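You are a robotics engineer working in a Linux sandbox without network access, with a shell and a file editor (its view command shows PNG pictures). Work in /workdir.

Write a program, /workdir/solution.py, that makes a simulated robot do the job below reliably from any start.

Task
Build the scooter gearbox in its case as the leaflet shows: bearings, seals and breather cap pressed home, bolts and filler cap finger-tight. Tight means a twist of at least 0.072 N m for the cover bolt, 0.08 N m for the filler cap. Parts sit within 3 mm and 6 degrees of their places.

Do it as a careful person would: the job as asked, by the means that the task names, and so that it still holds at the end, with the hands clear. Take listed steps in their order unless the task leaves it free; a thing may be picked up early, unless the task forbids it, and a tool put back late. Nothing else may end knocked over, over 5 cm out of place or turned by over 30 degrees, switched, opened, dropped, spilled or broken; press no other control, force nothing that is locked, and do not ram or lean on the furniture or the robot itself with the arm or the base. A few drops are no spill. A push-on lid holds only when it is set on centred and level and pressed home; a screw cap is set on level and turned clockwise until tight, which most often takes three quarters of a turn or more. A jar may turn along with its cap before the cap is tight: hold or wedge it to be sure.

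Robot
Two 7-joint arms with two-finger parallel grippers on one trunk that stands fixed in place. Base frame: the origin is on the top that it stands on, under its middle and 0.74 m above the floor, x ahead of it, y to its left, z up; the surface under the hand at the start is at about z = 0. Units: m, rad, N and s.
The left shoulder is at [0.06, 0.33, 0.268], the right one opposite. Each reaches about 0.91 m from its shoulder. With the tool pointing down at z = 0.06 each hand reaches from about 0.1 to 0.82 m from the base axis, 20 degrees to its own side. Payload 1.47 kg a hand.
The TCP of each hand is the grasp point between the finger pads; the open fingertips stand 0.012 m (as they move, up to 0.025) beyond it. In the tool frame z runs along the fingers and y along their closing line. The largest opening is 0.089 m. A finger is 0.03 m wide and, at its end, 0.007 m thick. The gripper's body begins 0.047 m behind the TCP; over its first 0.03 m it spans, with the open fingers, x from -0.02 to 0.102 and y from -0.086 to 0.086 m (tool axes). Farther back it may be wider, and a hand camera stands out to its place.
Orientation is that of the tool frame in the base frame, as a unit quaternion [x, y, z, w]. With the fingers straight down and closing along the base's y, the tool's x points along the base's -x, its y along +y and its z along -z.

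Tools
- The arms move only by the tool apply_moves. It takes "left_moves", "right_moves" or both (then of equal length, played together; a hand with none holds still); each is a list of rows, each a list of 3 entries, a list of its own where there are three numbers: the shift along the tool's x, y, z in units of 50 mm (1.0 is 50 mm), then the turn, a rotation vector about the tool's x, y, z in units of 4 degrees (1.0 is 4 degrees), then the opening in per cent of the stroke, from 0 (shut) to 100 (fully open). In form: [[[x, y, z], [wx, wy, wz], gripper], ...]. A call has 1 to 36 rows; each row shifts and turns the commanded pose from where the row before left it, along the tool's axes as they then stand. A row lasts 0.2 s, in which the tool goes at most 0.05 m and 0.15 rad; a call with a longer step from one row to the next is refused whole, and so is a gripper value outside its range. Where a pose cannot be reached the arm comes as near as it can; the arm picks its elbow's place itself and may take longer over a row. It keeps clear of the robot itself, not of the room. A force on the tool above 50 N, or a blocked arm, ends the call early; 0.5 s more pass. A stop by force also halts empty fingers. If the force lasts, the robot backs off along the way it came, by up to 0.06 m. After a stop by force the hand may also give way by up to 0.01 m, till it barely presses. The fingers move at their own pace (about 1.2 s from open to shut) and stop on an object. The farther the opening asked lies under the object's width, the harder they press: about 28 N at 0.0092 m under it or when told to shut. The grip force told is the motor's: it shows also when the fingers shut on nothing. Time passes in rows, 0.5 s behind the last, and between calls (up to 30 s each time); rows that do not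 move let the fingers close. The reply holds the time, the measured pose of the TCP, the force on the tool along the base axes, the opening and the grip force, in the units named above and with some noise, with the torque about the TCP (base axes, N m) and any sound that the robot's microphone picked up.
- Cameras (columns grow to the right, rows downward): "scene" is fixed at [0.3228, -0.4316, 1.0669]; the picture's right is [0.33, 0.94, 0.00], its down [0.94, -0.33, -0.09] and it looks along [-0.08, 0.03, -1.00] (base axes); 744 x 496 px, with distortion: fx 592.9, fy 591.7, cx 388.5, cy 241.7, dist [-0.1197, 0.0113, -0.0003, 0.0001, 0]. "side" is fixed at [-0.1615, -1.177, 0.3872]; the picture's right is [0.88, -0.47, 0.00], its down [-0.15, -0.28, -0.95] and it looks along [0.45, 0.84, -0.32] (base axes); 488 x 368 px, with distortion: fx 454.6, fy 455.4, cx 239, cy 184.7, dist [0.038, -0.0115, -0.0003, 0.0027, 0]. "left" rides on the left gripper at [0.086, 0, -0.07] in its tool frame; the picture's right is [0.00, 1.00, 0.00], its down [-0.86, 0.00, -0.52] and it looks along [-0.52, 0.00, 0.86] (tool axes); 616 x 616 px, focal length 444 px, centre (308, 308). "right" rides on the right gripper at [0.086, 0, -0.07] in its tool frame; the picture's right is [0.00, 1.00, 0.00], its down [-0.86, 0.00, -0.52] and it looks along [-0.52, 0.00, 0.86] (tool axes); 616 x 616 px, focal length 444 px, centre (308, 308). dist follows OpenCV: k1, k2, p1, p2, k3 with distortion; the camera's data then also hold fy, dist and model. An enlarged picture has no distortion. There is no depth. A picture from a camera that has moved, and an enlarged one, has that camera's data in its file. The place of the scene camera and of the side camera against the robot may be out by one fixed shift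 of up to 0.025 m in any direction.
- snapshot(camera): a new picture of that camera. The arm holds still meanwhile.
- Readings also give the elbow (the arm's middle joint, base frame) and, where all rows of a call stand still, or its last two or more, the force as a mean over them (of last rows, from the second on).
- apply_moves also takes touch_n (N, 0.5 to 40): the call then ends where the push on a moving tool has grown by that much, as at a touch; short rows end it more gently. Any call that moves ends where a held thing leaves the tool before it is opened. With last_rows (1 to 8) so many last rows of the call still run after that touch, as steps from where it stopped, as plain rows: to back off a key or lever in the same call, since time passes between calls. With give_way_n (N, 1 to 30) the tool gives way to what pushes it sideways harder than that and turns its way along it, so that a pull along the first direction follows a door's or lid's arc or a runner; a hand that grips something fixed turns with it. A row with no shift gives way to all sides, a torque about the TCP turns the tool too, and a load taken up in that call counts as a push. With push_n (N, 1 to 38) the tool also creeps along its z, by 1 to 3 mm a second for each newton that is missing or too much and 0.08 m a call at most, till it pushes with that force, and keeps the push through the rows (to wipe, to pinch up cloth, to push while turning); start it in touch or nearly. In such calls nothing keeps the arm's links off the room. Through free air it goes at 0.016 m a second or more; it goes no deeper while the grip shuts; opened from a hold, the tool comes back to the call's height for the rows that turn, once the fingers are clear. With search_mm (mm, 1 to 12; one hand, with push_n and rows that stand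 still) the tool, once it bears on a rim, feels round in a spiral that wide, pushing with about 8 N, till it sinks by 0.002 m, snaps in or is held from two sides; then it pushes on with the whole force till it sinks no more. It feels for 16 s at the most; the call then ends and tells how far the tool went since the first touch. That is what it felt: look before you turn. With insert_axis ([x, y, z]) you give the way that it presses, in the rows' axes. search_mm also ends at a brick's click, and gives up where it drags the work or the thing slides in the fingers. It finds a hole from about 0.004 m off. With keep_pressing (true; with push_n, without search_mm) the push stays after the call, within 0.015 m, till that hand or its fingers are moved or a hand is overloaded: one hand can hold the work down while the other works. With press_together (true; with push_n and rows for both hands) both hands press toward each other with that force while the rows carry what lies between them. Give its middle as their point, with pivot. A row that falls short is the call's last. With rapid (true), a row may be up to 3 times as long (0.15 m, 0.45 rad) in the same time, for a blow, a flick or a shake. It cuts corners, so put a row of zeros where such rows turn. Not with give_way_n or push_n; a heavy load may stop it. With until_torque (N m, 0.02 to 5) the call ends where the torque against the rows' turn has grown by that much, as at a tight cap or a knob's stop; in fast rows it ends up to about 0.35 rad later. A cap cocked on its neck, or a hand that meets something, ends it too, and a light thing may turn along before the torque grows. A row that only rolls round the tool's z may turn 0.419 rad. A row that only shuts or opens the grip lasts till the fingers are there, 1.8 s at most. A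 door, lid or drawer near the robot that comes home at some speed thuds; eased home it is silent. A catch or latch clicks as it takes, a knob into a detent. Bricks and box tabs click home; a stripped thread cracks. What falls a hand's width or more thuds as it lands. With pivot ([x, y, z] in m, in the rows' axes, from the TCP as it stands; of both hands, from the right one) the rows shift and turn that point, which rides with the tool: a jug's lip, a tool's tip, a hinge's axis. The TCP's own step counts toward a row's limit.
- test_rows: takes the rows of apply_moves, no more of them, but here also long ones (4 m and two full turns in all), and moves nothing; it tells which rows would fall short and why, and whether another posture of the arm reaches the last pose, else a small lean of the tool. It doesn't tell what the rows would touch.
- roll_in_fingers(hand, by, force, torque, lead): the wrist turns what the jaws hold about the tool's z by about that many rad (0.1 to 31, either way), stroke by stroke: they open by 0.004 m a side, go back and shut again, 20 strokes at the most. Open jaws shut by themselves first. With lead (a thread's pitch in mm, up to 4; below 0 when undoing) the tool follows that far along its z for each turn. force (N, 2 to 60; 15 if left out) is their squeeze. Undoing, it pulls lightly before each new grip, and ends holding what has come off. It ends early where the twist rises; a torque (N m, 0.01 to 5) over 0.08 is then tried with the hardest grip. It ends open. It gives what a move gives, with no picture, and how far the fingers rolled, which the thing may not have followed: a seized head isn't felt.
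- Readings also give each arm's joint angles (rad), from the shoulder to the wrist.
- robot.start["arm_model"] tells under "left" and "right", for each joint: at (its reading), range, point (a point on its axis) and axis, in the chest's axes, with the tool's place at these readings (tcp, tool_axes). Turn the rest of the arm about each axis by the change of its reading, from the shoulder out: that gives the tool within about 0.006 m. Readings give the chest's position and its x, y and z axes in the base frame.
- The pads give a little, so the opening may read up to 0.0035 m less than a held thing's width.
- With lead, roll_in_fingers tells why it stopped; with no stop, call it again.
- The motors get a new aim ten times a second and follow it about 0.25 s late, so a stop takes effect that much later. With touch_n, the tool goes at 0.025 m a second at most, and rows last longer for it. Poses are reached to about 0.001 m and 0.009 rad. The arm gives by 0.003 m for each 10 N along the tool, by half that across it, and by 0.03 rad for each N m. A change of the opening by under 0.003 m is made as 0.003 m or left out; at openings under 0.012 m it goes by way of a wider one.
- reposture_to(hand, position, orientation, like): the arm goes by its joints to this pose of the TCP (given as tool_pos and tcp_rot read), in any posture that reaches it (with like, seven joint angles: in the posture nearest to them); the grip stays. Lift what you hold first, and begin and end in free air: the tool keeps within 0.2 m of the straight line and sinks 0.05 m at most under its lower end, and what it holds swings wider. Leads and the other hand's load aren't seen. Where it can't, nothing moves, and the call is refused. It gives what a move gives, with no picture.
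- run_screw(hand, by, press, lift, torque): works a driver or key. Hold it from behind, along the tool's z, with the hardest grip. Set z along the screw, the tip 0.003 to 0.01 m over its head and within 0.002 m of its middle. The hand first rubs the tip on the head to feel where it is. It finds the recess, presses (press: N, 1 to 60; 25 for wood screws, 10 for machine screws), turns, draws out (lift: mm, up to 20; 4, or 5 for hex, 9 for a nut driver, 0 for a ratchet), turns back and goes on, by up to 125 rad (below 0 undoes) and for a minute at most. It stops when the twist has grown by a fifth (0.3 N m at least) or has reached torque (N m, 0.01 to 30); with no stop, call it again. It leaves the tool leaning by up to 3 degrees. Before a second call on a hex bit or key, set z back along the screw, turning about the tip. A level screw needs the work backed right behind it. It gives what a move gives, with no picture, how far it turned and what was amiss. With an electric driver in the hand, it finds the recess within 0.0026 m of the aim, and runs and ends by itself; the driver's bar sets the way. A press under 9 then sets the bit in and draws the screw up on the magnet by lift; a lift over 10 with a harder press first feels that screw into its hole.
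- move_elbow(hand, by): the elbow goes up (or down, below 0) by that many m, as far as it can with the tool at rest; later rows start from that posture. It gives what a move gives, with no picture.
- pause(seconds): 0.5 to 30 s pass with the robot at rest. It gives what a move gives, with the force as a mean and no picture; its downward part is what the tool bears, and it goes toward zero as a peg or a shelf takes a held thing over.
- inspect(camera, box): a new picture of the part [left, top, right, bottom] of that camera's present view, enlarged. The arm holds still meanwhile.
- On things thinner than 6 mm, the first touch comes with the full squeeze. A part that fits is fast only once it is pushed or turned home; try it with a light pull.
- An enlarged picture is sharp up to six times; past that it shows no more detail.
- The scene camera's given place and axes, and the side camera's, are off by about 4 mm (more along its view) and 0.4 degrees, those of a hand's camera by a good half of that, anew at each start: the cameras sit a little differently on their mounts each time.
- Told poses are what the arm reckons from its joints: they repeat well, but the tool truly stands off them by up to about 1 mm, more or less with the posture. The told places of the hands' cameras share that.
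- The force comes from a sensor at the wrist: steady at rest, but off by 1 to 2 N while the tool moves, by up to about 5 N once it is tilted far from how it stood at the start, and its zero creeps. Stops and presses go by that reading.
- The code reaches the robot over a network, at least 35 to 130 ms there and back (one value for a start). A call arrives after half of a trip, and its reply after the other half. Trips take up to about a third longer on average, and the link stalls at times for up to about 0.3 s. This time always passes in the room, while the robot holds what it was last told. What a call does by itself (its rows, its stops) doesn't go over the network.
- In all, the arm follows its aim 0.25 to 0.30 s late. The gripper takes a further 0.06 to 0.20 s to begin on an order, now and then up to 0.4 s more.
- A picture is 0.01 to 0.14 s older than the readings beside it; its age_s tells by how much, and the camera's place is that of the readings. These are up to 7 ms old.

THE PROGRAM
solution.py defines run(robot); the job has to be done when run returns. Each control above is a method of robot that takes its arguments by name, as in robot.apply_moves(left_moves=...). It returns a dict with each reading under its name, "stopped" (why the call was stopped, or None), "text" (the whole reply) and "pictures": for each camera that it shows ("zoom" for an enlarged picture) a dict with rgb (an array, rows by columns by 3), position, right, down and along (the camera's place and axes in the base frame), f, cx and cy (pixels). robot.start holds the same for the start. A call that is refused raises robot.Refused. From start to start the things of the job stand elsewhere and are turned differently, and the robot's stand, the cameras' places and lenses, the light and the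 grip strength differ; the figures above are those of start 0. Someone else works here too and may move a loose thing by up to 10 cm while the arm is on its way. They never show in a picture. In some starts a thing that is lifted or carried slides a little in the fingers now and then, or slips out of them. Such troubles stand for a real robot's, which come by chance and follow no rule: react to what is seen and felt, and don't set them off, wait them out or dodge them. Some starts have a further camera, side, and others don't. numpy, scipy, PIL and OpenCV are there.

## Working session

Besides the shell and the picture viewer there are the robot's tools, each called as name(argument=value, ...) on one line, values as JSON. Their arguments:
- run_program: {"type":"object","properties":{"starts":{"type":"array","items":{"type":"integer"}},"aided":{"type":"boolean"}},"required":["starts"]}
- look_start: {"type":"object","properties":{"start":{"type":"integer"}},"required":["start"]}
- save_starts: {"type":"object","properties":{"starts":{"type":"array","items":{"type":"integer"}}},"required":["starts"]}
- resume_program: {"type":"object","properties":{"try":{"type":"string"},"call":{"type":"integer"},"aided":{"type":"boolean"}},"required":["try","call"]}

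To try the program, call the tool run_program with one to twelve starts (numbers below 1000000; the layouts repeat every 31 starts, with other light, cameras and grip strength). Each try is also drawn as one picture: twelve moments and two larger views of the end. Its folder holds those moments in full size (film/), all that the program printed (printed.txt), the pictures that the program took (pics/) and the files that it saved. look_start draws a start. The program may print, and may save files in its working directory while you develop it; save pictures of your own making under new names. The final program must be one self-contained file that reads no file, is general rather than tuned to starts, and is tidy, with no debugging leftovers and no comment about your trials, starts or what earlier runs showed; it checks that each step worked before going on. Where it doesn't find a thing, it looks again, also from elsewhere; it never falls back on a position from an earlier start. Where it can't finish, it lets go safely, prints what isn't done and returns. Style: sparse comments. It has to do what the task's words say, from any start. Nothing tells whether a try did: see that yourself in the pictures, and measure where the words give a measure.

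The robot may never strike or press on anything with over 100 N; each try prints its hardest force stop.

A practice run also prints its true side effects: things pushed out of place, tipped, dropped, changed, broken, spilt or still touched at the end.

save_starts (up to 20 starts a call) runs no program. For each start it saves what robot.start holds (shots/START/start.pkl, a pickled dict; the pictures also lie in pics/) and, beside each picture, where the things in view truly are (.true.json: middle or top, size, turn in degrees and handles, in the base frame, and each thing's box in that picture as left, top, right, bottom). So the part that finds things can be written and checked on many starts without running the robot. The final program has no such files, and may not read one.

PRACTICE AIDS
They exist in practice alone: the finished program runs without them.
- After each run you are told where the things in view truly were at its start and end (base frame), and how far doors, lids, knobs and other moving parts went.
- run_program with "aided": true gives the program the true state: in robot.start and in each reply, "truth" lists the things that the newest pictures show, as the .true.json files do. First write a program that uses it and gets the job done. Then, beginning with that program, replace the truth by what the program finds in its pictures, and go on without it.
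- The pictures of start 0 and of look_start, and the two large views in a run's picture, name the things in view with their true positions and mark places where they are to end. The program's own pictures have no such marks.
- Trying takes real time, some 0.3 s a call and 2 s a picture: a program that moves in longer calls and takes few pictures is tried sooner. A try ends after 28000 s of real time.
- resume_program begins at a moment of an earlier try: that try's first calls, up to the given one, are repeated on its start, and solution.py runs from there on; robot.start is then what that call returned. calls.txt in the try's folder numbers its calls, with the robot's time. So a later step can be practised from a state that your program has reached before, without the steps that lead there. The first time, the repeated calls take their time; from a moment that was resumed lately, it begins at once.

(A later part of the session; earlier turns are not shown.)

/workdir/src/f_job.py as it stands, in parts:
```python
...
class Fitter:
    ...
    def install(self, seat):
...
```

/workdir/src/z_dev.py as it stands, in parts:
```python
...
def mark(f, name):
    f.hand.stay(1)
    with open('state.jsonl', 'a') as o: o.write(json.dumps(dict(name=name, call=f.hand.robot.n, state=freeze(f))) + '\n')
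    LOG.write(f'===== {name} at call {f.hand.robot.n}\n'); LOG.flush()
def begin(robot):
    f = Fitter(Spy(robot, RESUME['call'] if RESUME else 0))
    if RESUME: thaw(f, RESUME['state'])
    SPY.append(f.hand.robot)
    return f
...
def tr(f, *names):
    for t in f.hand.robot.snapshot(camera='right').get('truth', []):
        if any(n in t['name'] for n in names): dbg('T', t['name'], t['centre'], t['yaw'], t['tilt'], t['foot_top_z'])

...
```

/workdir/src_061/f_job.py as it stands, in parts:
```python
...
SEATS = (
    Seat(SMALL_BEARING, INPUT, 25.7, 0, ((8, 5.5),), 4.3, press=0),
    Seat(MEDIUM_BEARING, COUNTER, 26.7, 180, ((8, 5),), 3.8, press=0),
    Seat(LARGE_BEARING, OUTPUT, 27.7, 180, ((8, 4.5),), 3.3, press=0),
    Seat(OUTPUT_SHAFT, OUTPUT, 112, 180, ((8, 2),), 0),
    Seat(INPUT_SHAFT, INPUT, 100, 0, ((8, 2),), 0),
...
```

```bash
cd /workdir && cat src/e_bench.py; cat src/z_dev.py; cat dev/build.py dev/full.py dev/drops3.py
```

```text
# The table

KIT = {CASE: 1, COVER: 1, GASKET: 1, FINAL_GEAR: 1, COUNTERSHAFT: 1, LARGE_BEARING: 1, MEDIUM_BEARING: 1,
       SMALL_BEARING: 1, OUTPUT_SEAL: 1, INPUT_SEAL: 1, FILLER: 1, WASHER: 1, BOLT: 4, DOWEL: 2, BREATHER: 1,
       OUTPUT_SHAFT: 1, INPUT_SHAFT: 1}
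OUTLOOKS = ((100, -680, 0), (255, -690, 0), (410, -670, 0), (410, -410, 15), (320, -420, 90), (400, -160, 110),
            (170, -150, 180))
TRAVEL_HEIGHT = 210.0
LEAFLET = 235.0  # behind the middle of the case
SURE = 0.68
BERTH = 14.0
STAND_TOP = 17.0


def outline(kind, place):
    """Discs (x, y, radius, top) that cover a thing."""
    discs = [(0, 0, z, radius) for radius, z in kind.profile]
    if kind.flanged:
        discs = [(*centre, 0, LUG) for centre in BOLT_HOLES + DOWEL_HOLES]
        discs += [(*centre, -38 if kind is CASE else 0, radius + WALL) for centre, radius in CAVITY]
    if kind is COVER:
        discs += [(*INPUT, 12, 18), (*OUTPUT, 12, 21), (*NIPPLE, 12, 7)]
    if kind is CASE:
        discs += [(*point[:3], WALL / 2) for point in contour(WALL / 2, 0)[::2]]
        discs += [(x, y, -54, 35) for x in (-83, -42, 0, 42, 83) for y in (-36, 36)]
    x, y, z = carry(place, np.array(discs)[:, :3]).T
    return np.c_[x, y, np.array(discs)[:, 3], z]


@cache
def hull(opening):
    """Points that fill the gripper and the wrist, in the tool's frame."""
    half = opening / 2
    slices = ((-15, 15, half + 7, 0), (-11, 11, half + 14, 8), (-15, 15, half + 7, 20), (-20, 20, half + 24, 38),
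              (-20, 20, half + 42, 48), (18, 102, 50, 68), (-45, 45, 60, 95), (-45, 45, 45, 140), (-50, 50, 50, 200))
    return np.array([(x, y, tip_reach(opening) - back) for first, last, width, back in slices
                     for x in np.linspace(first, last, 7) for y in np.linspace(-width, width, 9)])


def room(tool, opening, discs):
    """The narrowest gap between the gripper and the discs; a gap above a disc counts fourfold."""
    points = carry(tool, hull(round(opening)))
    discs = discs[discs[:, 3] > points[:, 2].min() - 10]
    gaps = np.maximum(cdist(points[:, :2], discs[:, :2]) - discs[:, 2], 4 * (points[:, 2:] - discs[:, 3]))
    return float(gaps.min(initial=99))


def shadow(kind, place):
    """A disc (x, y, radius, bottom) that covers a part from below."""
    foot = min(carry(place, circle(kind.radius, z)[:, :3])[:, 2].min() for z in (0, -kind.height))
    return np.array([*place[:2, 3], kind.radius + kind.height * np.sin(tilt_of(place)), foot])


def clearance(kind, place, discs):
    """The narrowest gap between a part and the discs."""
    x, y, radius, foot = shadow(kind, place)
    aside = np.linalg.norm(discs[:, :2] - (x, y), axis=1) - discs[:, 2] - radius
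    return float(np.maximum(aside, foot - discs[:, 3]).min())


def safe_height(tool, opening, kind, held, discs):
    """The least height of the tool at which the gripper and the part in it pass over the discs."""
    under = np.vstack([np.insert(carry(tool, hull(round(opening))), 2, 0, 1), shadow(kind, tool @ held)])
    near = cdist(under[:, :2], discs[:, :2]) < under[:, 2:3] + discs[:, 2] + BERTH
    return tool[2, 3] + BERTH - (under[:, 3:] - np.maximum(discs[:, 3], STAND_TOP))[near].min()


def other_way_up(kind, place):
    return place @ pose((0, 0, -kind.height), (np.pi, 0, 0))


def lowest_of(kind, place):
    edges = np.vstack([circle(*corner) for corner in kind.profile] or [contour(WALL, -kind.height)])
    return carry(place, edges[:, :3])[:, 2].min()


def steady_tilts(kind):
    """The tilts at which a part lies on a level top."""
    corners = np.array([(side * radius, z) for radius, z in kind.profile for side in (1, -1)], np.float32)
    corners = cv2.convexHull(corners)[:, 0] if kind.profile else np.zeros((0, 2))
    return [0] + [abs(np.arctan2(z, x)) for x, z in np.roll(corners, -1, 0) - corners if np.hypot(x, z) > 7]


def at_rest(kind, place):
    """A fallen part's pose, laid on the table if it nearly is; of two like ends the upper one is taken as its top."""
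    change = min(np.array(steady_tilts(kind)) - tilt_of(place), key=abs)
    if lowest_of(kind, place) < 3.5:
        if abs(change) * kind.size < 2:
            place = tipped(place, kind.middle(place), change)
        place = pose((0, 0, -lowest_of(kind, place))) @ place
    return other_way_up(kind, place) if kind.topple == 90 and tilt_of(place) > 90 * DEG else place


class Bench:
    """Keeps track of where the case and the loose parts are."""

    def __init__(self, hand):
        self.hand = hand
        self.case = None
        self.layer = (CASE, CASE.top)
        self.built_up = CASE.top
        self.wanted = dict(KIT)
        self.loose = []
        self.fitted = []
        self.stands = []
        self.tried = []
        self.last_seen = {}

    def go_over(self, tool, flipped=False, height=TRAVEL_HEIGHT, near=40.0):
        """Goes to a pose from above; unless it is near, the arm takes a new posture for it."""
        hand = self.hand
        turn = np.linalg.norm(turn_of(inverse(hand.pose) @ tool))
        if distance(hand.xyz, tool[:3, 3]) >= near or turn > 0.2 or flipped != hand.flipped:
            hand.rise_to(height)
            hand.travel(at_height(tool, max(height, tool[2, 3])), flipped)
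        else:
            hand.rise_to(tool[2, 3])
        hand.line(tool, rest=1)

    def carry_to(self, tool, flipped, kind, held):
        """Takes a held part to a pose, level and as low as is safe."""
        hand = self.hand
        if flipped != hand.flipped or cramped(tool) and hand.reading("joint angles")[1] > 0:
            return self.go_over(tool, flipped)
        way = hand.arc(tool, 260 if kind.flanged else 215)
        discs = self.obstacles(max(way, key=lambda corner: corner[0, 3]))[:-1]
        safe = partial(safe_height, opening=hand.opening, kind=kind, held=held, discs=discs)
        legs = [max(map(safe, between(*leg, 14))) for leg in zip(way, way[1:] + [tool])]
        way = list(map(at_height, way, np.maximum.accumulate([max(hand.aim[2, 3], safe(way[0])), *legs])[1:]))
        dbg("carry", np.array([(corner @ held)[2, 3] - kind.height for corner in way]).round(), safe(tool) - tool[2, 3])
        try:
            if hand.through(way + [at_height(tool, max(tool[2, 3], safe(tool)))]):
                raise Trouble(f"the {kind.name} met something on its way")
        except OutOfReach:
            self.go_over(tool, flipped, near=0)

    def watch(self, x, y, yaw, short):
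        """Holds the camera high and so far short of a spot, with the fingers out of its way."""
        tool = upright(0, 0, 0, yaw, -15 * DEG)
        lens = np.array([x - short * np.cos(yaw), y - short * np.sin(yaw), 350])
        self.go_over(pose(lens - carry(tool, LENS)) @ tool)
        if self.hand.asked < STROKE:
            self.hand.grip(STROKE)

    def overlook(self, shift):
        """Views of the whole work place."""
        views = []
        for x, y, yaw in OUTLOOKS:
            self.watch(x + shift, y + shift, yaw * DEG, 35)
            views += [self.hand.view((left, 0, left + 390, 390)) for left in (0, 226)]
        self.hand.gains[:] = white_balance(views)
        return views

    def credit(self, kind, point):
        """How far to trust a find: less on the leaflet, whose drawings look like parts, and where one was not there."""
        on_leaflet = self.case is not None and point[0] > self.case[0, 3] + LEAFLET - 10
        return 0.5 ** (on_leaflet + sum(other is kind and distance(point, spot) < 10 for other, spot in self.tried))

    def trust_last_try(self):
        self.tried = [(kind, spot) for kind, spot in self.tried if distance(spot, self.tried[-1][1]) > 10]

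    def behind_case(self, point, eye):
        sight = [eye + (point - eye) * (eye[2] - z) / (eye[2] - point[2]) for z in (point[2], max(point[2], 70))]
        return self.case is not None and beyond_cavity(carry(inverse(self.case), sight)).min() < WALL

    def taken(self, point, radius):
        """Whether a known thing lies at a point."""
        discs = np.vstack([outline(*thing) for thing in self.loose + self.fitted] + [(0, 1e3, 0, 0)])
        return (np.linalg.norm(discs[:, :2] - point[:2], axis=1) < discs[:, 2] + min(radius, 20) - 3).any()

    def places(self, kind):
        return [place for other, place in self.loose if other is kind]

    def forget(self, place):
        self.loose = [thing for thing in self.loose if thing[1] is not place]

    def survey(self, shift=0.0):
        """Finds all loose parts anew, the larger and clearer ones first; from shifted places also doubtful ones."""
        self.loose, views = [], self.overlook(shift)
        for kind in filter(self.wanted.get, KIT):
            found = [(score * self.credit(kind, place[:3, 3]), place, view) for view in views
                     for score, place in search(view, kind) if score > 0.45 and place[1, 3] < 10]
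            for score, place, view in sorted(found, key=FIRST, reverse=True):
                point = place[:3, 3]
                if len(self.places(kind)) == self.wanted[kind] or score < 0.4 and not shift:
                    break
                if self.behind_case(point, view.camera[:3, 3]) or self.taken(point, kind.radius):
                    continue
                if kind is WASHER:
                    place = best_turn(view, RAILS, place, np.pi)[1]
                self.loose.append((kind, level(*point[:2], kind.top, yaw_of(place))))
                self.last_seen[kind] = self.loose[-1][1][:3, 3]
                if kind is CASE:
                    self.case = self.loose[-1][1]
        dbg("missing", [(kind.name, self.wanted[kind] - len(self.places(kind))) for kind in KIT if len(self.places(kind)) < self.wanted[kind]], self.hand.gains)

    def calibrate(self):
        """Finds the camera's true place on the hand by turning the wrist over the case."""
        hand, (x, y, _) = self.hand, self.where(CASE)[:3, 3]
        hand.mount[:] = np.eye(4)
        yaws = bearing_of((x, y)) + np.array([45, 135, 225, 315]) * DEG
        self.go_over(upright(x, y, 235, yaws[0]))
        views = []
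        for height, yaw in zip([235] * 4 + [130] * 4, [*yaws, *yaws[::-1]]):
            hand.line(upright(x, y, height, yaw), rest=1)
            views.append(hand.view())
        places = [place for view in views[:4] for _, place in search(view, CASE, level(x, y, CASE.top), 30)[:1]]
        if len(places) < 4:
            raise Trouble("the case does not show from all sides")
        case = level(*np.mean(places, 0)[:2, 3], CASE.top, yaw_of(places[0]))
        offsets = [(case - place)[:3, 3] @ view.camera[:3, :3] for view, place in zip(views, places)]
        hand.mount[:] = hand.mount @ pose(np.mean(offsets, 0))
        for count, reaches in ((4, (3, 2, 1, 0.5)), (8, (1.5, 1, 0.6))):
            case, share = fit(views[:count], CASE.edges, case, (5, 5, 0.01, 0.005, 0.005, 0.03), reaches,
                              (3, 3, 5, 0.01, 0.01, 1e-6))
        dbg("calibrated", share, hand.mount[:3, 3], turn_of(hand.mount) / DEG)
        if share < 0.35:
            raise Trouble("the views of the case disagree")
        self.forget(self.where(CASE))
        self.case, self.fitted, self.wanted[CASE] = case, [(CASE, case)], 0
        lens = np.mean([inverse(view.tool) @ view.told for view in views], 0)
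        hand.lens = pose(lens[:3, 3], turn_of(lens))

    def note_stands(self):
        ends = [self.where(kind)[:2, 3] for kind in (INPUT_SHAFT, OUTPUT_SHAFT)]
        self.stands = [(*at, 25, STAND_TOP) for at in np.linspace(*ends, 7)]
        self.stands += [(*place[:2, 3], 21, STAND_TOP) for place in self.places(BOLT)]
        self.stands += [(*carry(place, (x, y, 0))[:2], 14, 11) for place in self.places(WASHER)
                        for x, y in product((-10, 10), repeat=2)]

    def where(self, kind):
        """The pose of the nearest loose part of a kind; looks round again if one is missing."""
        for shift in (0, 50, -50):
            if len(self.places(kind)) < (1 if shift else self.wanted[kind]):
                self.survey(shift)
        if self.case is None:
            raise GiveUp("the case is nowhere to be seen")
        if self.places(kind):
            return min(self.places(kind), key=lambda place: distance(place[:3, 3], SHOULDER))
        place = self.hunt(kind, self.last_seen.get(kind, self.case[:3, 3]))
        if place is None:
            raise GiveUp(f"the {kind.name} is nowhere to be seen")
        return place

    def peer(self, spot, turn, short):
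        """Points the camera down at a spot, from a side that is turned against the way to the arm's base."""
        x, y = off_the_base(level(min(spot[0], 420), np.clip(spot[1], -760, -90), 0), 230)[:2, 3]
        self.watch(x, y, bearing_of((x, y)) + np.pi + turn * DEG, short)

    def sightings(self, kind, spot, half):
        """Close views of what may be a stray part near a spot, each with the poses that suit it best."""
        look, lowest = kind.fallen, min(kind.radius, kind.height / 2)
        by_case = beyond_cavity(carry(inverse(self.case), (*spot, 0))) < 30 + half
        heights = lowest + np.array([4, 35, 68][:3 if by_case else 1 + (kind.height > 50)])
        view = self.hand.view_of([(*spot, z) for z in heights], half + 5 + kind.size)

        def same_spot(a, b):
            return distance(*view.project([kind.middle(a), kind.middle(b)])) * view.grain(a[:3, 3]) < 0.8 * kind.size

        others = [place for other, place in self.loose + self.fitted if other is kind]
        found = [(score, place) for z in heights for score, place in search_fallen(view, look, level(*spot, z), half)
                 if not any(same_spot(place, other) for other in others)]
        for guess in leading(found, half // 10 if kind.profile else 1, same_spot):
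            if any(same_spot(guess, other) for other in others):
                continue
            close = self.hand.view_of(kind.middle(guess), 1.3 * kind.size + 10)
            guesses = search_fallen(close, look, level(*kind.middle(guess)), 0.3 * kind.size + 10)
            fits = settle([close], look, leading(guesses, 8, lambda a, b: a[:3, 2] @ b[:3, 2] > 0.95))
            dbg("sighting", kind.middle(guess), *[f"{s:.2f}/{tilt_of(p) / DEG:.0f}" for s, p in fits[:3]])
            if fits and fits[0][0] > 0.55 and not any(same_spot(fits[0][1], other) for other in others):
                others.append(fits[0][1])
                yield close, [place for _, place in fits[:3]] + [levelled(fits[0][1])]

    def examine(self, kind, spot, turn, half):
        """The pose of a stray part near a spot on which two views from different sides agree best, and how well."""
        self.peer(spot, turn, 0)
        sightings, look, best = list(self.sightings(kind, spot, half)), kind.fallen, (0, None)
        for side in (-turn, 0) if sightings else ():
            self.peer(spot, side, 130)
            for close, guesses in sightings:
                other = self.hand.view_of(kind.middle(guesses[0]), kind.size + 20)
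                score, place = settle([close, other], look, [along_sight(close, other, look, at) for at in guesses])[0]
                score *= self.credit(kind, place[:3, 3]) ** 0.25 * (lowest_of(kind, place) > -7)
                dbg("second", kind.middle(place), score, tilt_of(place) / DEG)
                best = max(best, (score, place), key=FIRST)
                if best[0] > SURE:
                    return best
        return best

    def hunt(self, kind, near):
        """Finds a part that may lie in any attitude, beginning near a point; the longer it takes, the less will do."""
        steps = np.array(sorted(product(range(-2, 3), repeat=2), key=np.linalg.norm))
        spots = [(spot, turn) for turn, shift in ((80, 0), (-80, 55)) for spot in near[:2] + shift + 110 * steps
                 if -80 < spot[0] < 560 and -850 < spot[1] < 20 and distance(spot, SHOULDER) > 40]
        best, checked = (0, None), []
        for number, (spot, turn) in enumerate(spots):
            score, place = self.examine(kind, spot, turn, 60)
            if score > 0.38 and all(distance(kind.middle(place), other) > 8 for other in checked):
                checked.append(kind.middle(place))
                best = max(best, (score - 0.1, place), self.examine(kind, checked[-1][:2], -turn, 20), key=FIRST)
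            if best[0] > max(SURE - 0.016 * number, 0.4):
                return at_rest(kind, best[1])
        return None

    def obstacles(self, place):
        """Discs for all that stands round a place, the arm's base last; the leaflet stands close behind the parts."""
        discs = [outline(*thing) for thing in self.loose + self.fitted] + self.stands
        back = max(place[0, 3] + 40, self.case[0, 3] + LEAFLET)
        discs += [(back + 1000 + 0.3 * z, place[1, 3], 1000, z + 20) for z in range(0, 200, 20)]
        return np.vstack(discs + [(0, 0, 1e4, -1), (*SHOULDER[:2], 83, 400)])

    def standing(self):
        """The obstacles without the table."""
        discs = self.obstacles(self.case)
        return discs[discs[:, 3] > 0]
import sys, time, json, pickle, base64, zlib
np.set_printoptions(precision=2, suppress=True, linewidth=200)
LOG = open('log.txt', 'w')
def fmt(a):
    if isinstance(a, (float, np.floating)): return f'{a:.2f}'
    return str(a)
ERR = open('err.txt', 'w')
def dbg(*a):
    if a and isinstance(a[0], str) and a[0] == 'err': ERR.write(f'{SPY[0].n} ' + ' '.join(f'{x:.2f}' for x in np.r_[a[1], a[2]]) + '\n'); ERR.flush(); return
    LOG.write('   ' + ' '.join(fmt(x) for x in a) + '\n'); LOG.flush()
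JOINTS = []
TRUTH = open('truth.jsonl', 'w')
class Spy:
    def __init__(self, robot, n):
        self._r, self.n = robot, n
        self.start, self.Refused = robot.start, robot.Refused
    def __getattr__(self, name):
        def call(**k):
            try: r = getattr(self._r, name)(**k)
            except self.Refused as e:
                LOG.write(f'{self.n} {name} REFUSED {e}\n'); raise
            self.n += 1
            if name in ('inspect', 'snapshot') and r.get('truth'):
                TRUTH.write(json.dumps(dict(n=self.n, t=[(t['name'], t['centre'], t['yaw'], t['tilt'], t['foot_top_z']) for t in r['truth']])) + '\n'); TRUTH.flush()
            s = f'{self.n} {name[:6]}'
            for key, v in k.items():
                if key.endswith('_moves'):
                    s += f' {key[0]}{len(v)} d={np.round(50*np.sum([x[0] for x in v],0),1)} w={np.round(4*np.sum([x[1] for x in v],0),1)} g={v[-1][2]*.888:.1f}'
                elif key not in ('position', 'orientation', 'like', 'hand', 'camera'): s += f' {key}={v}'
            if 'right_tool_pos' in r and name not in ('inspect', 'snapshot'):
                R = Rotation.from_quat(r['right_tcp_rot']).as_matrix()
                s += f" -> t={r['t']:.0f} p={np.round(1000*np.array(r['right_tool_pos']),1)} yaw={yaw_of(R)/DEG:.1f} tilt={np.round(R[:2,2]/DEG,1)} F={np.round(r['right_force'],1)} T={np.round(r['right_torque'],2)} o={1000*r['right_opening']:.1f}/{r['right_grip_force']:.0f}"
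                if JOINTS: s += f" q={np.round(r['right_joint angles'],2)}"
            if r.get('stopped'): s += " STOP " + r['stopped'].replace('the force on the tool changed by as much as was asked', 'touch').split('; the commanded pose now')[0]
            extra = [l for l in r['text'].split('\n') if l.strip() and not l.startswith(('t:', 'left_', 'right_', 'chest', 'truth', 'stopped')) and 'joints allow' not in l]
            if name not in ('inspect', 'snapshot') and extra: s += ' || ' + ' '.join(extra)[:400]
            LOG.write(s + '\n'); LOG.flush()
            return r
        return call
KINDS = {k.name: k for k in KIT}
def freeze(f):
    b = f.bench
    d = dict(gains=f.hand.gains, holds=f.hand.holds, lens=f.hand.lens, aim=f.hand.aim, mount=f.hand.mount, asked=f.hand.asked, held=f.held, kind=f.kind and f.kind.name,
             loose=[(k.name, p) for k, p in b.loose], wanted={k.name: n for k, n in b.wanted.items()},
             bench={k: v for k, v in vars(b).items() if k not in ('hand', 'loose', 'wanted', 'tried')},
             own={k: v for k, v in vars(f).items() if k not in ('hand', 'bench', 'kind', 'held', 'other', 'grasp')})
    d['bench']['layer'] = (b.layer[0].name, b.layer[1]); d['left_at'] = f.hand.left_at
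    d['bench']['fitted'] = [(k.name, p) for k, p in b.fitted]; d['bench']['last_seen'] = {k.name: p for k, p in b.last_seen.items()}
    return base64.b64encode(zlib.compress(pickle.dumps(d, 2))).decode()
def thaw(f, text):
    d = pickle.loads(zlib.decompress(base64.b64decode(text))); b = f.bench
    f.hand.lens = d.get('lens', pose((85.3, -0.39, -69.68), np.array([.05, .145, .087]) * DEG) @ pose(turn=Rotation.from_matrix(LENS_AXES).as_rotvec()))
    f.hand.gains[:] = d.get('gains', 1); f.hand.holds = d.get('holds', 0.0); f.hand.aim = d['aim']; f.hand.mount[:] = d['mount']; f.hand.asked = d['asked']; f.held = d['held']; f.kind = KINDS.get(d['kind'])
    b.loose = [(KINDS[k], p) for k, p in d['loose']]; b.wanted = {KINDS[k]: n for k, n in d['wanted'].items()}
    vars(b).update(d['bench']); vars(f).update(d['own'])
    b.layer = (KINDS.get(b.layer[0], b.layer[0]), b.layer[1]); f.hand.left_at = d.get('left_at')
    b.fitted = [(KINDS[k], p) for k, p in b.fitted]; b.last_seen = {KINDS[k]: p for k, p in b.last_seen.items()}
    if not b.fitted:
        b.forget(b.places(CASE)[0]); b.wanted[CASE] = 0; b.fitted = [(CASE, b.case)]
        left = dict(b.wanted)
        for seat in SEATS:
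            if left[seat.kind] < KIT[seat.kind]: left[seat.kind] += 1; b.fitted.append((seat.kind, b.case @ level(*seat.spot, seat.height - CASE.top)))
        if b.places(INPUT_SHAFT) and b.places(OUTPUT_SHAFT): b.note_stands()
def mark(f, name):
    f.hand.stay(1)
    with open('state.jsonl', 'a') as o: o.write(json.dumps(dict(name=name, call=f.hand.robot.n, state=freeze(f))) + '\n')
    LOG.write(f'===== {name} at call {f.hand.robot.n}\n'); LOG.flush()
def begin(robot):
    f = Fitter(Spy(robot, RESUME['call'] if RESUME else 0))
    if RESUME: thaw(f, RESUME['state'])
    SPY.append(f.hand.robot)
    return f
def save(view, name, items=(), scale=1):
    im = np.ascontiguousarray(view.rgb[..., ::-1])
    im = cv2.resize(im, None, fx=scale, fy=scale, interpolation=cv2.INTER_CUBIC)
    for edges, place in items:
        for u in view.sighted(edges, place)[2]:
            cv2.circle(im, tuple(np.round(((u + .5) * scale - .5) * 16).astype(int)), 12, (0, 255, 0), -1, cv2.LINE_AA, 4)
    cv2.imwrite(name + '.jpg', im)
_fit = fit
SPY = []
BEST = {}
def fit(views, edges, start, *a, **k):
    r = _fit(views, edges, start, *a, **k)
    if len(views) <= 2 and not (len(a) > 1 and tuple(a[1]) == (3, 1.5)) and SPY and r[1] > BEST.get(SPY[0].n, -1):
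        BEST[SPY[0].n] = r[1]
        save(views[0], f'fit_{SPY[0].n:04d}', [(edges, r[0])])
        with open('fits.jsonl', 'a') as o: o.write(json.dumps(dict(n=SPY[0].n, kind=[k.name for k in KIT if k.edges is edges], by=sys._getframe(1).f_code.co_name, start=start.tolist(), found=r[0].tolist(), share=r[1], told=views[0].told.tolist(), tool=views[0].tool.tolist(), mount=views[0].mount.tolist(), others=[v.told.tolist() for v in views[1:]])) + '\n')
    return r

def tr(f, *names):
    for t in f.hand.robot.snapshot(camera='right').get('truth', []):
        if any(n in t['name'] for n in names): dbg('T', t['name'], t['centre'], t['yaw'], t['tilt'], t['foot_top_z'])

START0 = {'arm_model': {'left': {'at': [0.71681, -0.08762, 0.23143, 1.73817, 0.02007, 1.48842, -2.19545], 'range': [[-3.05433, 3.05433], [-2.02458, 2.05949], [-3.05433, 3.05433], [-0.05236, 3.15905], [-3.05433, 3.05433], [-1.65806, 3.10669], [-3.05433, 3.05433]], 'point': [[0.06, 0.33, 0.0], [0.06, 0.33, 0.0], [0.0407, 0.3468, 0.2919], [0.0711, 0.3043, 0.2964], [0.2733, 0.0214, 0.3455], [0.2733, 0.0214, 0.3455], [0.3178, -0.0402, 0.2486]], 'axis': [[0.0, 0.0, -1.0], [0.657, 0.7539, 0.0], [0.066, -0.0575, -0.9962], [0.8118, 0.5836, 0.0201], [-0.5831, 0.8083, 0.0819], [0.811, 0.5851, 0.0], [-0.0003, 0.0003, 1.0]], 'slides': [False, False, False, False, False, False, False], 'tcp': [0.3178, -0.0403, 0.0988], 'tool_axes': [[-1.0, -0.0003, -0.0003], [-0.0003, 1.0, -0.0003], [0.0003, -0.0003, -1.0]]}, 'right': {'at': [-1.5139, -0.2618, -0.03246, 1.97885, -0.0082, 1.42593, 1.59994], 'range': [[-3.05433, 3.05433], [-2.02458, 2.05949], [-3.05433, 3.05433], [-0.05236, 3.15905], [-3.05433, 3.05433], [-1.65806, 3.10669], [-3.05433, 3.05433]], 'point': [[0.06, -0.33, 0.0], [0.06, -0.33, 0.0], [0.0557, -0.2543, 0.283], [0.0569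, -0.305, 0.2966], [0.0656, -0.655, 0.3234], [0.0656, -0.655, 0.3234], [0.0676, -0.7308, 0.2263]], 'axis': [[0.0, 0.0, 1.0], [0.9984, 0.0569, 0.0], [-0.0147, 0.2584, 0.9659], [0.9996, 0.0256, 0.0084], [0.0265, -0.989, -0.1458], [0.9996, 0.0267, 0.0003], [0.0003, 0.0015, -1.0]], 'slides': [False, False, False, False, False, False, False], 'tcp': [0.0677, -0.7306, 0.0765], 'tool_axes': [[-1.0, 0.0024, -0.0003], [0.0024, 1.0, 0.0015], [0.0003, 0.0015, -1.0]]}}, 'chest position': [-0.0, -0.0001, 0.2678]}
def dev_arm(side): return Arm(START0, side)

FUSE = [None]
_follow = Hand.follow
def follow(self, path, **options):
    """Forced drops for practice: the fingers open after so many rows of a carry."""
    if FUSE[0] is None or not self.holds: return _follow(self, path, **options)
    if len(path) + 2 < FUSE[0] and sys._getframe(2).f_code.co_name != 'line_up':
        FUSE[0] -= len(path) + 2
        return _follow(self, path, **options)
    cut = int(np.clip(FUSE[0] - 1, 0, len(path) - 1)); FUSE[0] = None
    path = list(path[:cut + 3]) + [path[min(cut + 2, len(path) - 1)]] * 2
    poses = [self.aim] + path
    rows = [[list(np.round(s[:3, 3] / 50, 6)), list(np.round(turn_of(s) / (4 * DEG), 6)), 0.0 if i < cut else min(100.0, (self.holds + 12) / .888)]
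            for i, s in enumerate(inverse(a) @ b for a, b in zip(poses, poses[1:]))]
    holds, self.holds = self.holds, 0.0
    self.use('apply_moves', right_moves=rows[:36]); self.aim = self.pose
    self.use('apply_moves', right_moves=[[[0, 0, 0], [0, 0, 0], min(100.0, (holds + 12) / .888)]] * 3)
    self.asked = self.opening
    dbg('DROPPED', poses[min(cut + 2, len(poses) - 1)][:3, 3])
    self.holds = 999; self.stay(1)
Hand.follow = follow
def dice(robot):
    return np.random.default_rng(zlib.crc32(robot.start['pictures']['scene']['rgb'].tobytes()))
"""build.py main.py [try mark]"""
import sys,json,glob
src=''.join(open(f).read() for f in sorted(glob.glob('/workdir/src/[a-y]_*.py')))
res=None
if len(sys.argv)>2:
    d=glob.glob(f'/workdir/runs/{sys.argv[2]}*')[0]
    res=[r for r in map(json.loads,open(d+'/state.jsonl')) if r['name']==sys.argv[3]][-1]
    print(d.split('/')[-1],'call',res['call'])
open('/workdir/solution.py','w').write(src+f'RESUME = {res!r}\n'+open('/workdir/src/z_dev.py').read()+open(sys.argv[1]).read())
import py_compile; py_compile.compile('/workdir/solution.py',cfile='/tmp/x.pyc',doraise=True)
def run(robot):
    f = begin(robot); hand = f.hand
    if not RESUME:
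        left = Hand(hand.robot, 'left')
        left.rise_to(390); left.line(upright(320,170,400,-20*DEG))
        f.prepare()
        mark(f, 's0')
    first = BEGIN if 'BEGIN' in globals() else int(RESUME['name'][1:]) if RESUME else 0
    try:
        for n, seat in list(enumerate(SEATS))[first:globals().get('LAST', 99)]:
            dbg('#####', n, seat.kind.name)
            f.install(seat)
            mark(f, f's{n + 1}')
        hand.rise_to(240)
        print('done')
    except (GiveUp, Trouble) as e:
        print('gave up at', n, e); dbg('GAVE UP', e)
    import resource; dbg('RSS', resource.getrusage(resource.RUSAGE_SELF).ru_maxrss // 1024)
def _screw(self, seat, home, above): self.let_go(6)
_confirm = Fitter.confirm
Fitter.screw = _screw
Fitter.confirm = lambda self, seat, home: None if seat.lead else _confirm(self, seat, home)
_use = Hand.use
LIMIT = [1e9]
def use(self, control, **k):
    if self.robot.n > LIMIT[0] and not self.holds:
        LIMIT[0] = 1e9; raise GiveUp('too many calls')
    return _use(self, control, **k)
Hand.use = use
def run(robot):
    f = begin(robot); hand = f.hand
    rng = np.random.default_rng(SEED) if RESUME else dice(robot)
    if not RESUME:
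        left = Hand(hand.robot, 'left')
        left.rise_to(390); left.line(upright(320,170,400,-20*DEG))
        f.prepare()
        mark(f, 's0')
    first = int(RESUME['name'][1:]) if RESUME else 0
    skip = set(globals().get('SKIP', ())); out = []
    global print
    say, print = __import__('builtins').print, lambda *a: None
    for n, seat in list(enumerate(SEATS))[first:globals().get('LAST', 99)]:
        if n in skip: continue
        FUSE[0] = int(rng.integers(5, 26)) if rng.random() < CHANCE.get(n, CHANCE[None]) else None
        dbg('#####', n, seat.kind.name, FUSE[0]); drop = FUSE[0] is not None
        LIMIT[0] = hand.robot.n + 420
        try:
            f.install(seat)
            if drop: out.append(f'{n}')
        except (GiveUp, Trouble) as e:
            dbg('GAVE UP', e); out.append(f'{n}!'); FUSE[0] = None; LIMIT[0] = 1e9; f.back_off()
            f.bench.wanted[seat.kind] -= 1
            if n < 3: skip |= {(4, 5, 3)[n], 6, 7}
            if n in (3, 5): skip |= {6, 7}
            if n == 11: break
        mark(f, f's{n + 1}')
    hand.rise_to(240)
    say(' '.join(out))
```

```bash
cd /workdir && python dev/final.py && python dev/lint.py; wc -l solution.py; cat dev/final.py; cat dev/mkdrop.sh; cat dev/sub.py
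```

```text
1977 lines; 0 long
unused ['run']
pose unused set() undefined set() shadows {'turn'}
level unused set() undefined set() shadows {'x'}
upright unused set() undefined set() shadows {'x'}
circle unused set() undefined set() shadows {'radius', 'x', 'side'}
rings unused set() undefined set() shadows {'radius', 'radii'}
straight unused set() undefined set() shadows {'x'}
girth unused set() undefined set() shadows {'radii'}
silhouette unused set() undefined set() shadows {'radius', 'x', 'side'}
beyond_cavity unused set() undefined set() shadows {'radius', 'centre'}
contour unused set() undefined set() shadows {'radius', 'centre', 'x'}
flange unused set() undefined set() shadows {'centre'}
ring_part unused set() undefined set() shadows {'radii', 'radius'}
shaft unused set() undefined set() shadows {'radius'}
gear unused set() undefined set() shadows {'radius', 'hole'}
doubled unused set() undefined set() shadows {'x'}
search_round unused set() undefined set() shadows {'centre'}
search_flange unused set() undefined set() shadows {'radius', 'hole', 'centre'}
search_level unused set() undefined set() shadows {'centre'}
search unused set() undefined set() shadows {'centre'}
search_fallen unused set() undefined set() shadows {'centre'}
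measure unused set() undefined set() shadows {'centre'}
between unused set() undefined set() shadows {'turn'}
outline unused set() undefined set() shadows {'radius', 'centre', 'x'}
hull unused set() undefined set() shadows {'x'}
clearance unused set() undefined set() shadows {'radius', 'x'}
steady_tilts unused set() undefined set() shadows {'radius', 'x', 'side'}
odd_holds unused set() undefined set() shadows {'x', 'side'}
rolling_poses unused set() undefined set() shadows {'x', 'side'}
run unused set() undefined {'trouble'} shadows set()
__init__ unused set() undefined set() shadows {'side'}
__init__ unused set() undefined set() shadows {'side'}
arc unused set() undefined set() shadows {'radii', 'turn'}
shift unused set() undefined set() shadows {'x'}
go_over unused set() undefined set() shadows {'turn'}
watch unused set() undefined set() shadows {'x'}
overlook unused set() undefined set() shadows {'x'}
taken unused set() undefined set() shadows {'radius'}
calibrate unused set() undefined set() shadows {'x'}
note_stands unused set() undefined set() shadows {'x'}
peer unused set() undefined set() shadows {'turn', 'x'}
examine unused set() undefined set() shadows {'turn', 'side'}
hunt unused set() undefined set() shadows {'turn'}
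takes unused set() undefined set() shadows {'x'}
at_seat unused set() undefined set() shadows {'turn'}
best_grip unused set() undefined set() shadows {'turn'}
odd_grip unused set() undefined set() shadows {'turn'}
locate unused set() undefined set() shadows {'x'}
enter unused set() undefined set() shadows {'x'}
install unused set() undefined {'trouble'} shadows set()
[]
1977 solution.py
"""Builds the tidy solution.py."""
import glob, re, py_compile
src = ''.join(open(f).read() for f in sorted(glob.glob('/workdir/src/[a-y]_*.py')))
src = ''.join(l for l in src.splitlines(True) if not l.strip().startswith('dbg('))
src = src.replace(" if 'arm_model' in robot.start else dev_arm(side)", "")
assert 'dbg' not in src and 'dev_' not in src
open('/workdir/solution.py', 'w').write(src)
py_compile.compile('/workdir/solution.py', cfile='/tmp/x.pyc', doraise=True)
print(len(src.splitlines()), 'lines;', sum(len(l) > 120 for l in src.splitlines()), 'long')
# mkdrop.sh run sN rows
python dev/build.py dev/drops3.py $1 s$2 && cat >> solution.py <<EOT
SEED = 1; LAST = $2 + 1; CHANCE = {None: 1}
class R:
    def integers(self, a, b): return $3
    def random(self): return 0
np.random.default_rng = (lambda f: lambda s: R() if s == 1 else f(s))(np.random.default_rng)
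EOT
cat >> solution.py <<EOT
_thaw = thaw
def thaw(f, text):
    _thaw(f, text)
    f.bench.stands += [(*carry(place, (x, y, 0))[:2], 14, 11) for place in f.bench.places(WASHER) for x, y in product((-10, 10), repeat=2)]
EOT
sed -i 's/hand.robot.n + 420/hand.robot.n + 170/' solution.py
def sub(path, old, new):
    s=open(path).read(); assert s.count(old)==1,(path,old,s.count(old)); open(path,'w').write(s.replace(old,new))
def cut(path, start, end, new):
    s=open(path).read(); a=s.index(start); b=s.index(end,a) if end else len(s); open(path,'w').write(s[:a]+new+s[b:])
A,P,V,H,B,J=('/workdir/src/'+n+'.py' for n in ('a_head','b_parts','c_vision','d_hand','e_bench','f_job'))
```

run_program(starts=[822,823])

```text
start 822: the program ran to its end; ended at 1796 s after 927 calls; force stops 0; side effects: none; picture: runs/070_start822/film.png
truly, at the start (base frame, m): input shaft middle [0.47, -0.324, 0.047], turned -94.0 degrees; countershaft middle [0.464, -0.408, 0.032], turned -94.0 degrees; output shaft middle [0.457, -0.493, 0.052], turned -94.0 degrees; final gear middle [0.308, -0.624, 0.011], turned -102.0 degrees; thrust washer middle [0.422, -0.556, 0.015], turned -79.0 degrees; hollow dowel middle [0.262, -0.735, 0.009], turned -86.0 degrees; hollow dowel middle [0.203, -0.659, 0.009], turned -125.0 degrees; case gasket middle [0.427, -0.124, 0.013], turned -97.0 degrees; gearbox cover middle [0.19, -0.146, 0.009], turned -70.0 degrees; small ball bearing middle [0.179, -0.533, 0.005], turned -69.0 degrees; medium ball bearing middle [0.216, -0.715, 0.006], turned -66.0 degrees; large ball bearing middle [0.099, -0.617, 0.006], turned -120.0 degrees; cover bolt middle [0.492, -0.591, 0.018], turned -88.0 degrees; cover bolt middle [0.493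, -0.627, 0.018], turned -88.0 degrees; cover bolt middle [0.495, -0.663, 0.018], turned -88.0 degrees; cover bolt middle [0.496, -0.699, 0.018], turned -88.0 degrees
truly, at the end (base frame, m): input shaft middle [0.29, -0.373, 0.059], turned -103.0 degrees; countershaft middle [0.29, -0.423, 0.045], turned -110.0 degrees; output shaft middle [0.29, -0.477, 0.066], turned -104.0 degrees; final gear middle [0.29, -0.477, 0.054], turned -90.0 degrees; thrust washer middle [0.29, -0.423, 0.059], turned -89.0 degrees; hollow dowel middle [0.229, -0.475, 0.065], turned -61.0 degrees; hollow dowel middle [0.348, -0.413, 0.065], turned -70.0 degrees; case gasket middle [0.288, -0.432, 0.065], turned -90.0 degrees; gearbox cover middle [0.289, -0.432, 0.074], turned -90.0 degrees; small ball bearing middle [0.29, -0.373, 0.021], turned -18.0 degrees; medium ball bearing middle [0.29, -0.423, 0.022], turned 40.0 degrees; large ball bearing middle [0.29, -0.477, 0.022], turned -69.0 degrees; cover bolt middle [0.255, -0.343, 0.064], turned 24.0 degrees; cover bolt middle [0.335, -0.518, 0.064], turned 4.0 degrees; cover bolt middle [0.245, -0.518, 0.064], turned 158.0 degrees; cover bolt middle [0.325, -0.343, 0.064], turned -33.0 degrees
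The gearbox is assembled.

start 823: the program ran to its end; ended at 2445 s after 1323 calls; force stops 0; side effects: none; picture: runs/070_start823/film.png
truly, at the start (base frame, m): input shaft middle [0.404, -0.34, 0.047], turned -90.0 degrees; countershaft middle [0.405, -0.425, 0.032], turned -90.0 degrees; output shaft middle [0.405, -0.51, 0.052], turned -90.0 degrees; final gear middle [0.249, -0.626, 0.011], turned -78.0 degrees; thrust washer middle [0.343, -0.593, 0.015], turned -87.0 degrees; hollow dowel middle [0.155, -0.759, 0.009], turned -118.0 degrees; hollow dowel middle [0.131, -0.669, 0.009], turned -129.0 degrees; case gasket middle [0.346, -0.142, 0.013], turned -82.0 degrees; gearbox cover middle [0.136, -0.153, 0.009], turned -101.0 degrees; small ball bearing middle [0.15, -0.583, 0.005], turned -121.0 degrees; medium ball bearing middle [0.026, -0.617, 0.006], turned -117.0 degrees; large ball bearing middle [0.034, -0.727, 0.006], turned -73.0 degrees; cover bolt middle [0.412, -0.616, 0.018], turned -77.0 degrees; cover bolt middle [0.42, -0.651, 0.018], turned -77.0 degrees; cover bolt middle [0.428, -0.686, 0.018], turned -77.0 degrees; cover bolt middle [0.436, -0.721, 0.018], turned -77.0 degrees
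truly, at the end (base frame, m): input shaft middle [0.24, -0.373, 0.059], turned -110.0 degrees; countershaft middle [0.24, -0.423, 0.045], turned -110.0 degrees; output shaft middle [0.24, -0.477, 0.066], turned 46.0 degrees; final gear middle [0.241, -0.477, 0.054], turned -66.0 degrees; thrust washer middle [0.24, -0.423, 0.059], turned -96.0 degrees; hollow dowel middle [0.179, -0.475, 0.065], turned -92.0 degrees; hollow dowel middle [0.298, -0.413, 0.065], turned -74.0 degrees; case gasket middle [0.239, -0.432, 0.065], turned -90.0 degrees; gearbox cover middle [0.239, -0.432, 0.074], turned -90.0 degrees; small ball bearing middle [0.24, -0.373, 0.021], turned -64.0 degrees; medium ball bearing middle [0.24, -0.423, 0.022], turned -46.0 degrees; large ball bearing middle [0.24, -0.477, 0.022], turned -23.0 degrees; cover bolt middle [0.205, -0.343, 0.064], turned -93.0 degrees; cover bolt middle [0.285, -0.518, 0.064], turned 170.0 degrees; cover bolt middle [0.195, -0.518, 0.064], turned 155.0 degrees; cover bolt middle [0.275, -0.343, 0.064], turned 101.0 degrees
the part slipped out of the fingers; starting over
the output shaft had to be set right; starting over
the output shaft had to be set right; starting over
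the output shaft is no longer where it was; starting over
the output shaft had to be set right; starting over
the output shaft is no longer where it was; starting over
The gearbox is assembled.
```

View /workdir/runs/070_start823/film.png

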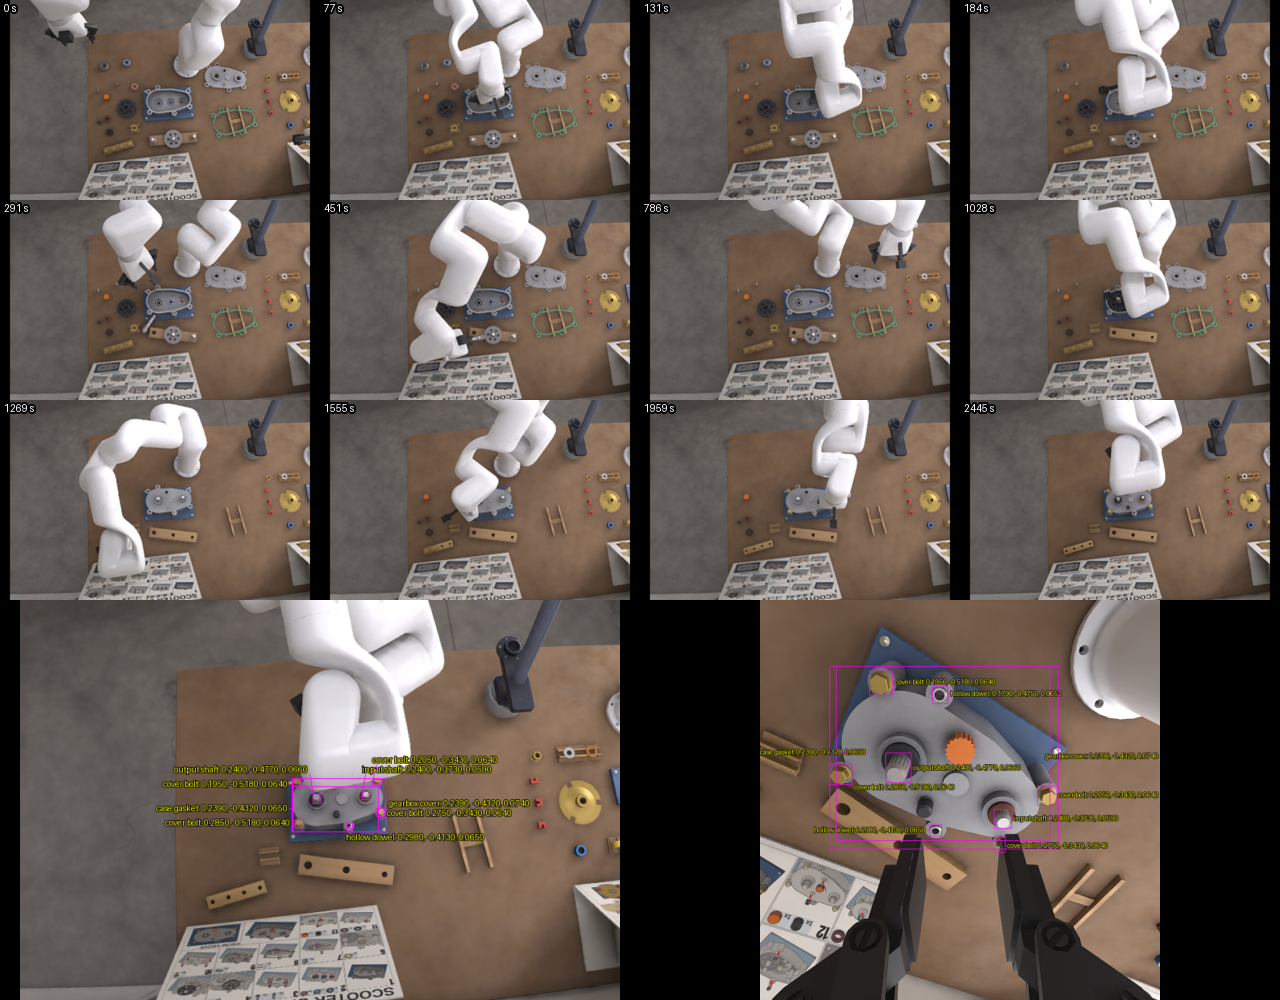

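```bash
cd /workdir && cp solution.py /tmp/solution_070.py && rm -rf src_070 && cp -r src src_070 && sed -n 115,135p runs/061_start816/calls.txt | cut -c1-200; cat dev/pull3.py
```

```text
115 202.6 s apply_moves
116 203.4 s apply_moves
117 205.1 s apply_moves
118 206.5 s apply_moves
119 208.1 s apply_moves
120 211.1 s apply_moves
121 212.3 s apply_moves
122 213.1 s apply_moves
123 214.5 s apply_moves
124 215.7 s apply_moves
125 217.1 s apply_moves
126 218.3 s apply_moves
127 219.5 s apply_moves
128 219.6 s inspect
129 220.9 s apply_moves
130 221.7 s apply_moves
131 226.1 s reposture_to
132 227.7 s apply_moves
133 227.7 s inspect
134 229.8 s apply_moves
135 231.8 s apply_moves
def truly(f, name):
    for t in f.hand.robot.snapshot(camera='right').get('truth', []):
        if name in t['name']:
            return 1000 * np.array(t['centre']), t['tilt']
    return None, None
def run(robot):
    f = begin(robot); hand = f.hand
    hand.aim = hand.pose; hand.asked = 0; hand.holds = 0
    seat = SEATS[0]; home = f.bench.case @ level(*seat.spot, seat.height - CASE.top)
    yaw = yaw_of(hand.pose); dbg(truly(f, 'small ball'))
    for pitch, side, asked in ((12, 14, 31.4), (12, 14, 30.9), (12, 14, 30.3), (15, 15, 31.2), (15, 15, 30.5), (15, 17, 31), (15, 17, 30), (15, 16, 28), (18, 18, 30.5), (18, 18, 28)):
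        hand.grip(36)
        tool = upright(*home[:2, 3], FLOOR, yaw, pitch * DEG) @ pose((-side, 0, -tip_reach(32)))
        s = hand.line(pose((0, 0, 8)) @ tool, step=15, rest=1, touch_n=4)
        hand.line(pose((0, 0, -3)) @ tool, step=1.5, touch_n=2)
        hand.bear_down(3)
        b = hand.xyz - tool[:3, 3]
        hand.grip(asked); hand.stay(2)
        a = (pitch, side, asked, bool(s), b, hand.opening, hand.xyz - tool[:3, 3], hand.force, hand.reading('grip_force'))
        hand.view_of(home[:3, 3], 25); hand.shift(z=5, step=1.5, touch_n=6); hand.view_of(home[:3, 3], 25)
        dbg('RESULT', *a, '|', hand.opening, hand.reading('grip_force'))
        hand.shift(z=-3, step=3, touch_n=2)
        hand.grip(36)
        hand.shift(z=10)
```

```bash
cd /workdir && ls -la --time-style=full-iso runs/070_start822 runs/070_start823 | head -30; ls runs/070_start823/pics | wc -l;  ls runs/070_start822/pics | wc -l; cat > dev/pull4.py <<'EOF'
def run(robot):
    f = begin(robot); hand = f.hand
    hand.aim = hand.pose; hand.asked = 0; hand.holds = 0
    seat = SEATS[0]
    f.bench.loose = [t for t in f.bench.loose if t[0] is not seat.kind]
    _find = f.find
    def find(seat):
        if hand.left_at is None and not f.origin: hand.left_at = f.home[:3, 3]
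        return _find(seat)
    f.find = find
    f.install(seat)
    tr(f, 'small')
    mark(f, 's1')
EOF
python dev/build.py dev/pull4.py 066_start816 s0
```

```text
runs/070_start822:
total 1524
drwxr-xr-x   4 agent agent    4096 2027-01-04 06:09:01.709754174 +0000 .
drwxr-xr-x 163 agent agent    4096 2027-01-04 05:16:19.901889250 +0000 ..
-rw-r--r--   1 agent agent   21834 1970-01-01 00:00:00.000000000 +0000 calls.txt
drwxr-xr-x   2 agent agent    4096 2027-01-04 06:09:01.641754177 +0000 film
-rw-r--r--   1 agent agent 1401358 1970-01-01 00:00:00.000000000 +0000 film.png
drwxr-xr-x   2 agent agent   16384 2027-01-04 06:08:28.912689697 +0000 pics
-rw-r--r--   1 agent agent      26 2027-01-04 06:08:28.969755573 +0000 printed.txt
-rw-r--r--   1 agent agent   97122 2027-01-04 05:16:19.556945256 +0000 solution.py

runs/070_start823:
total 1540
drwxr-xr-x   4 agent agent    4096 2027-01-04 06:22:44.141719039 +0000 .
drwxr-xr-x 163 agent agent    4096 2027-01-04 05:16:19.901889250 +0000 ..
-rw-r--r--   1 agent agent   31535 1970-01-01 00:00:00.000000000 +0000 calls.txt
drwxr-xr-x   2 agent agent    4096 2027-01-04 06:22:44.001719045 +0000 film
-rw-r--r--   1 agent agent 1406454 1970-01-01 00:00:00.000000000 +0000 film.png
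drwxr-xr-x   2 agent agent   20480 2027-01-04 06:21:58.647822884 +0000 pics
-rw-r--r--   1 agent agent     349 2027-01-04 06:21:58.709720980 +0000 printed.txt
-rw-r--r--   1 agent agent   97122 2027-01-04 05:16:19.907816780 +0000 solution.py
596
364
066_start816 call 52
```

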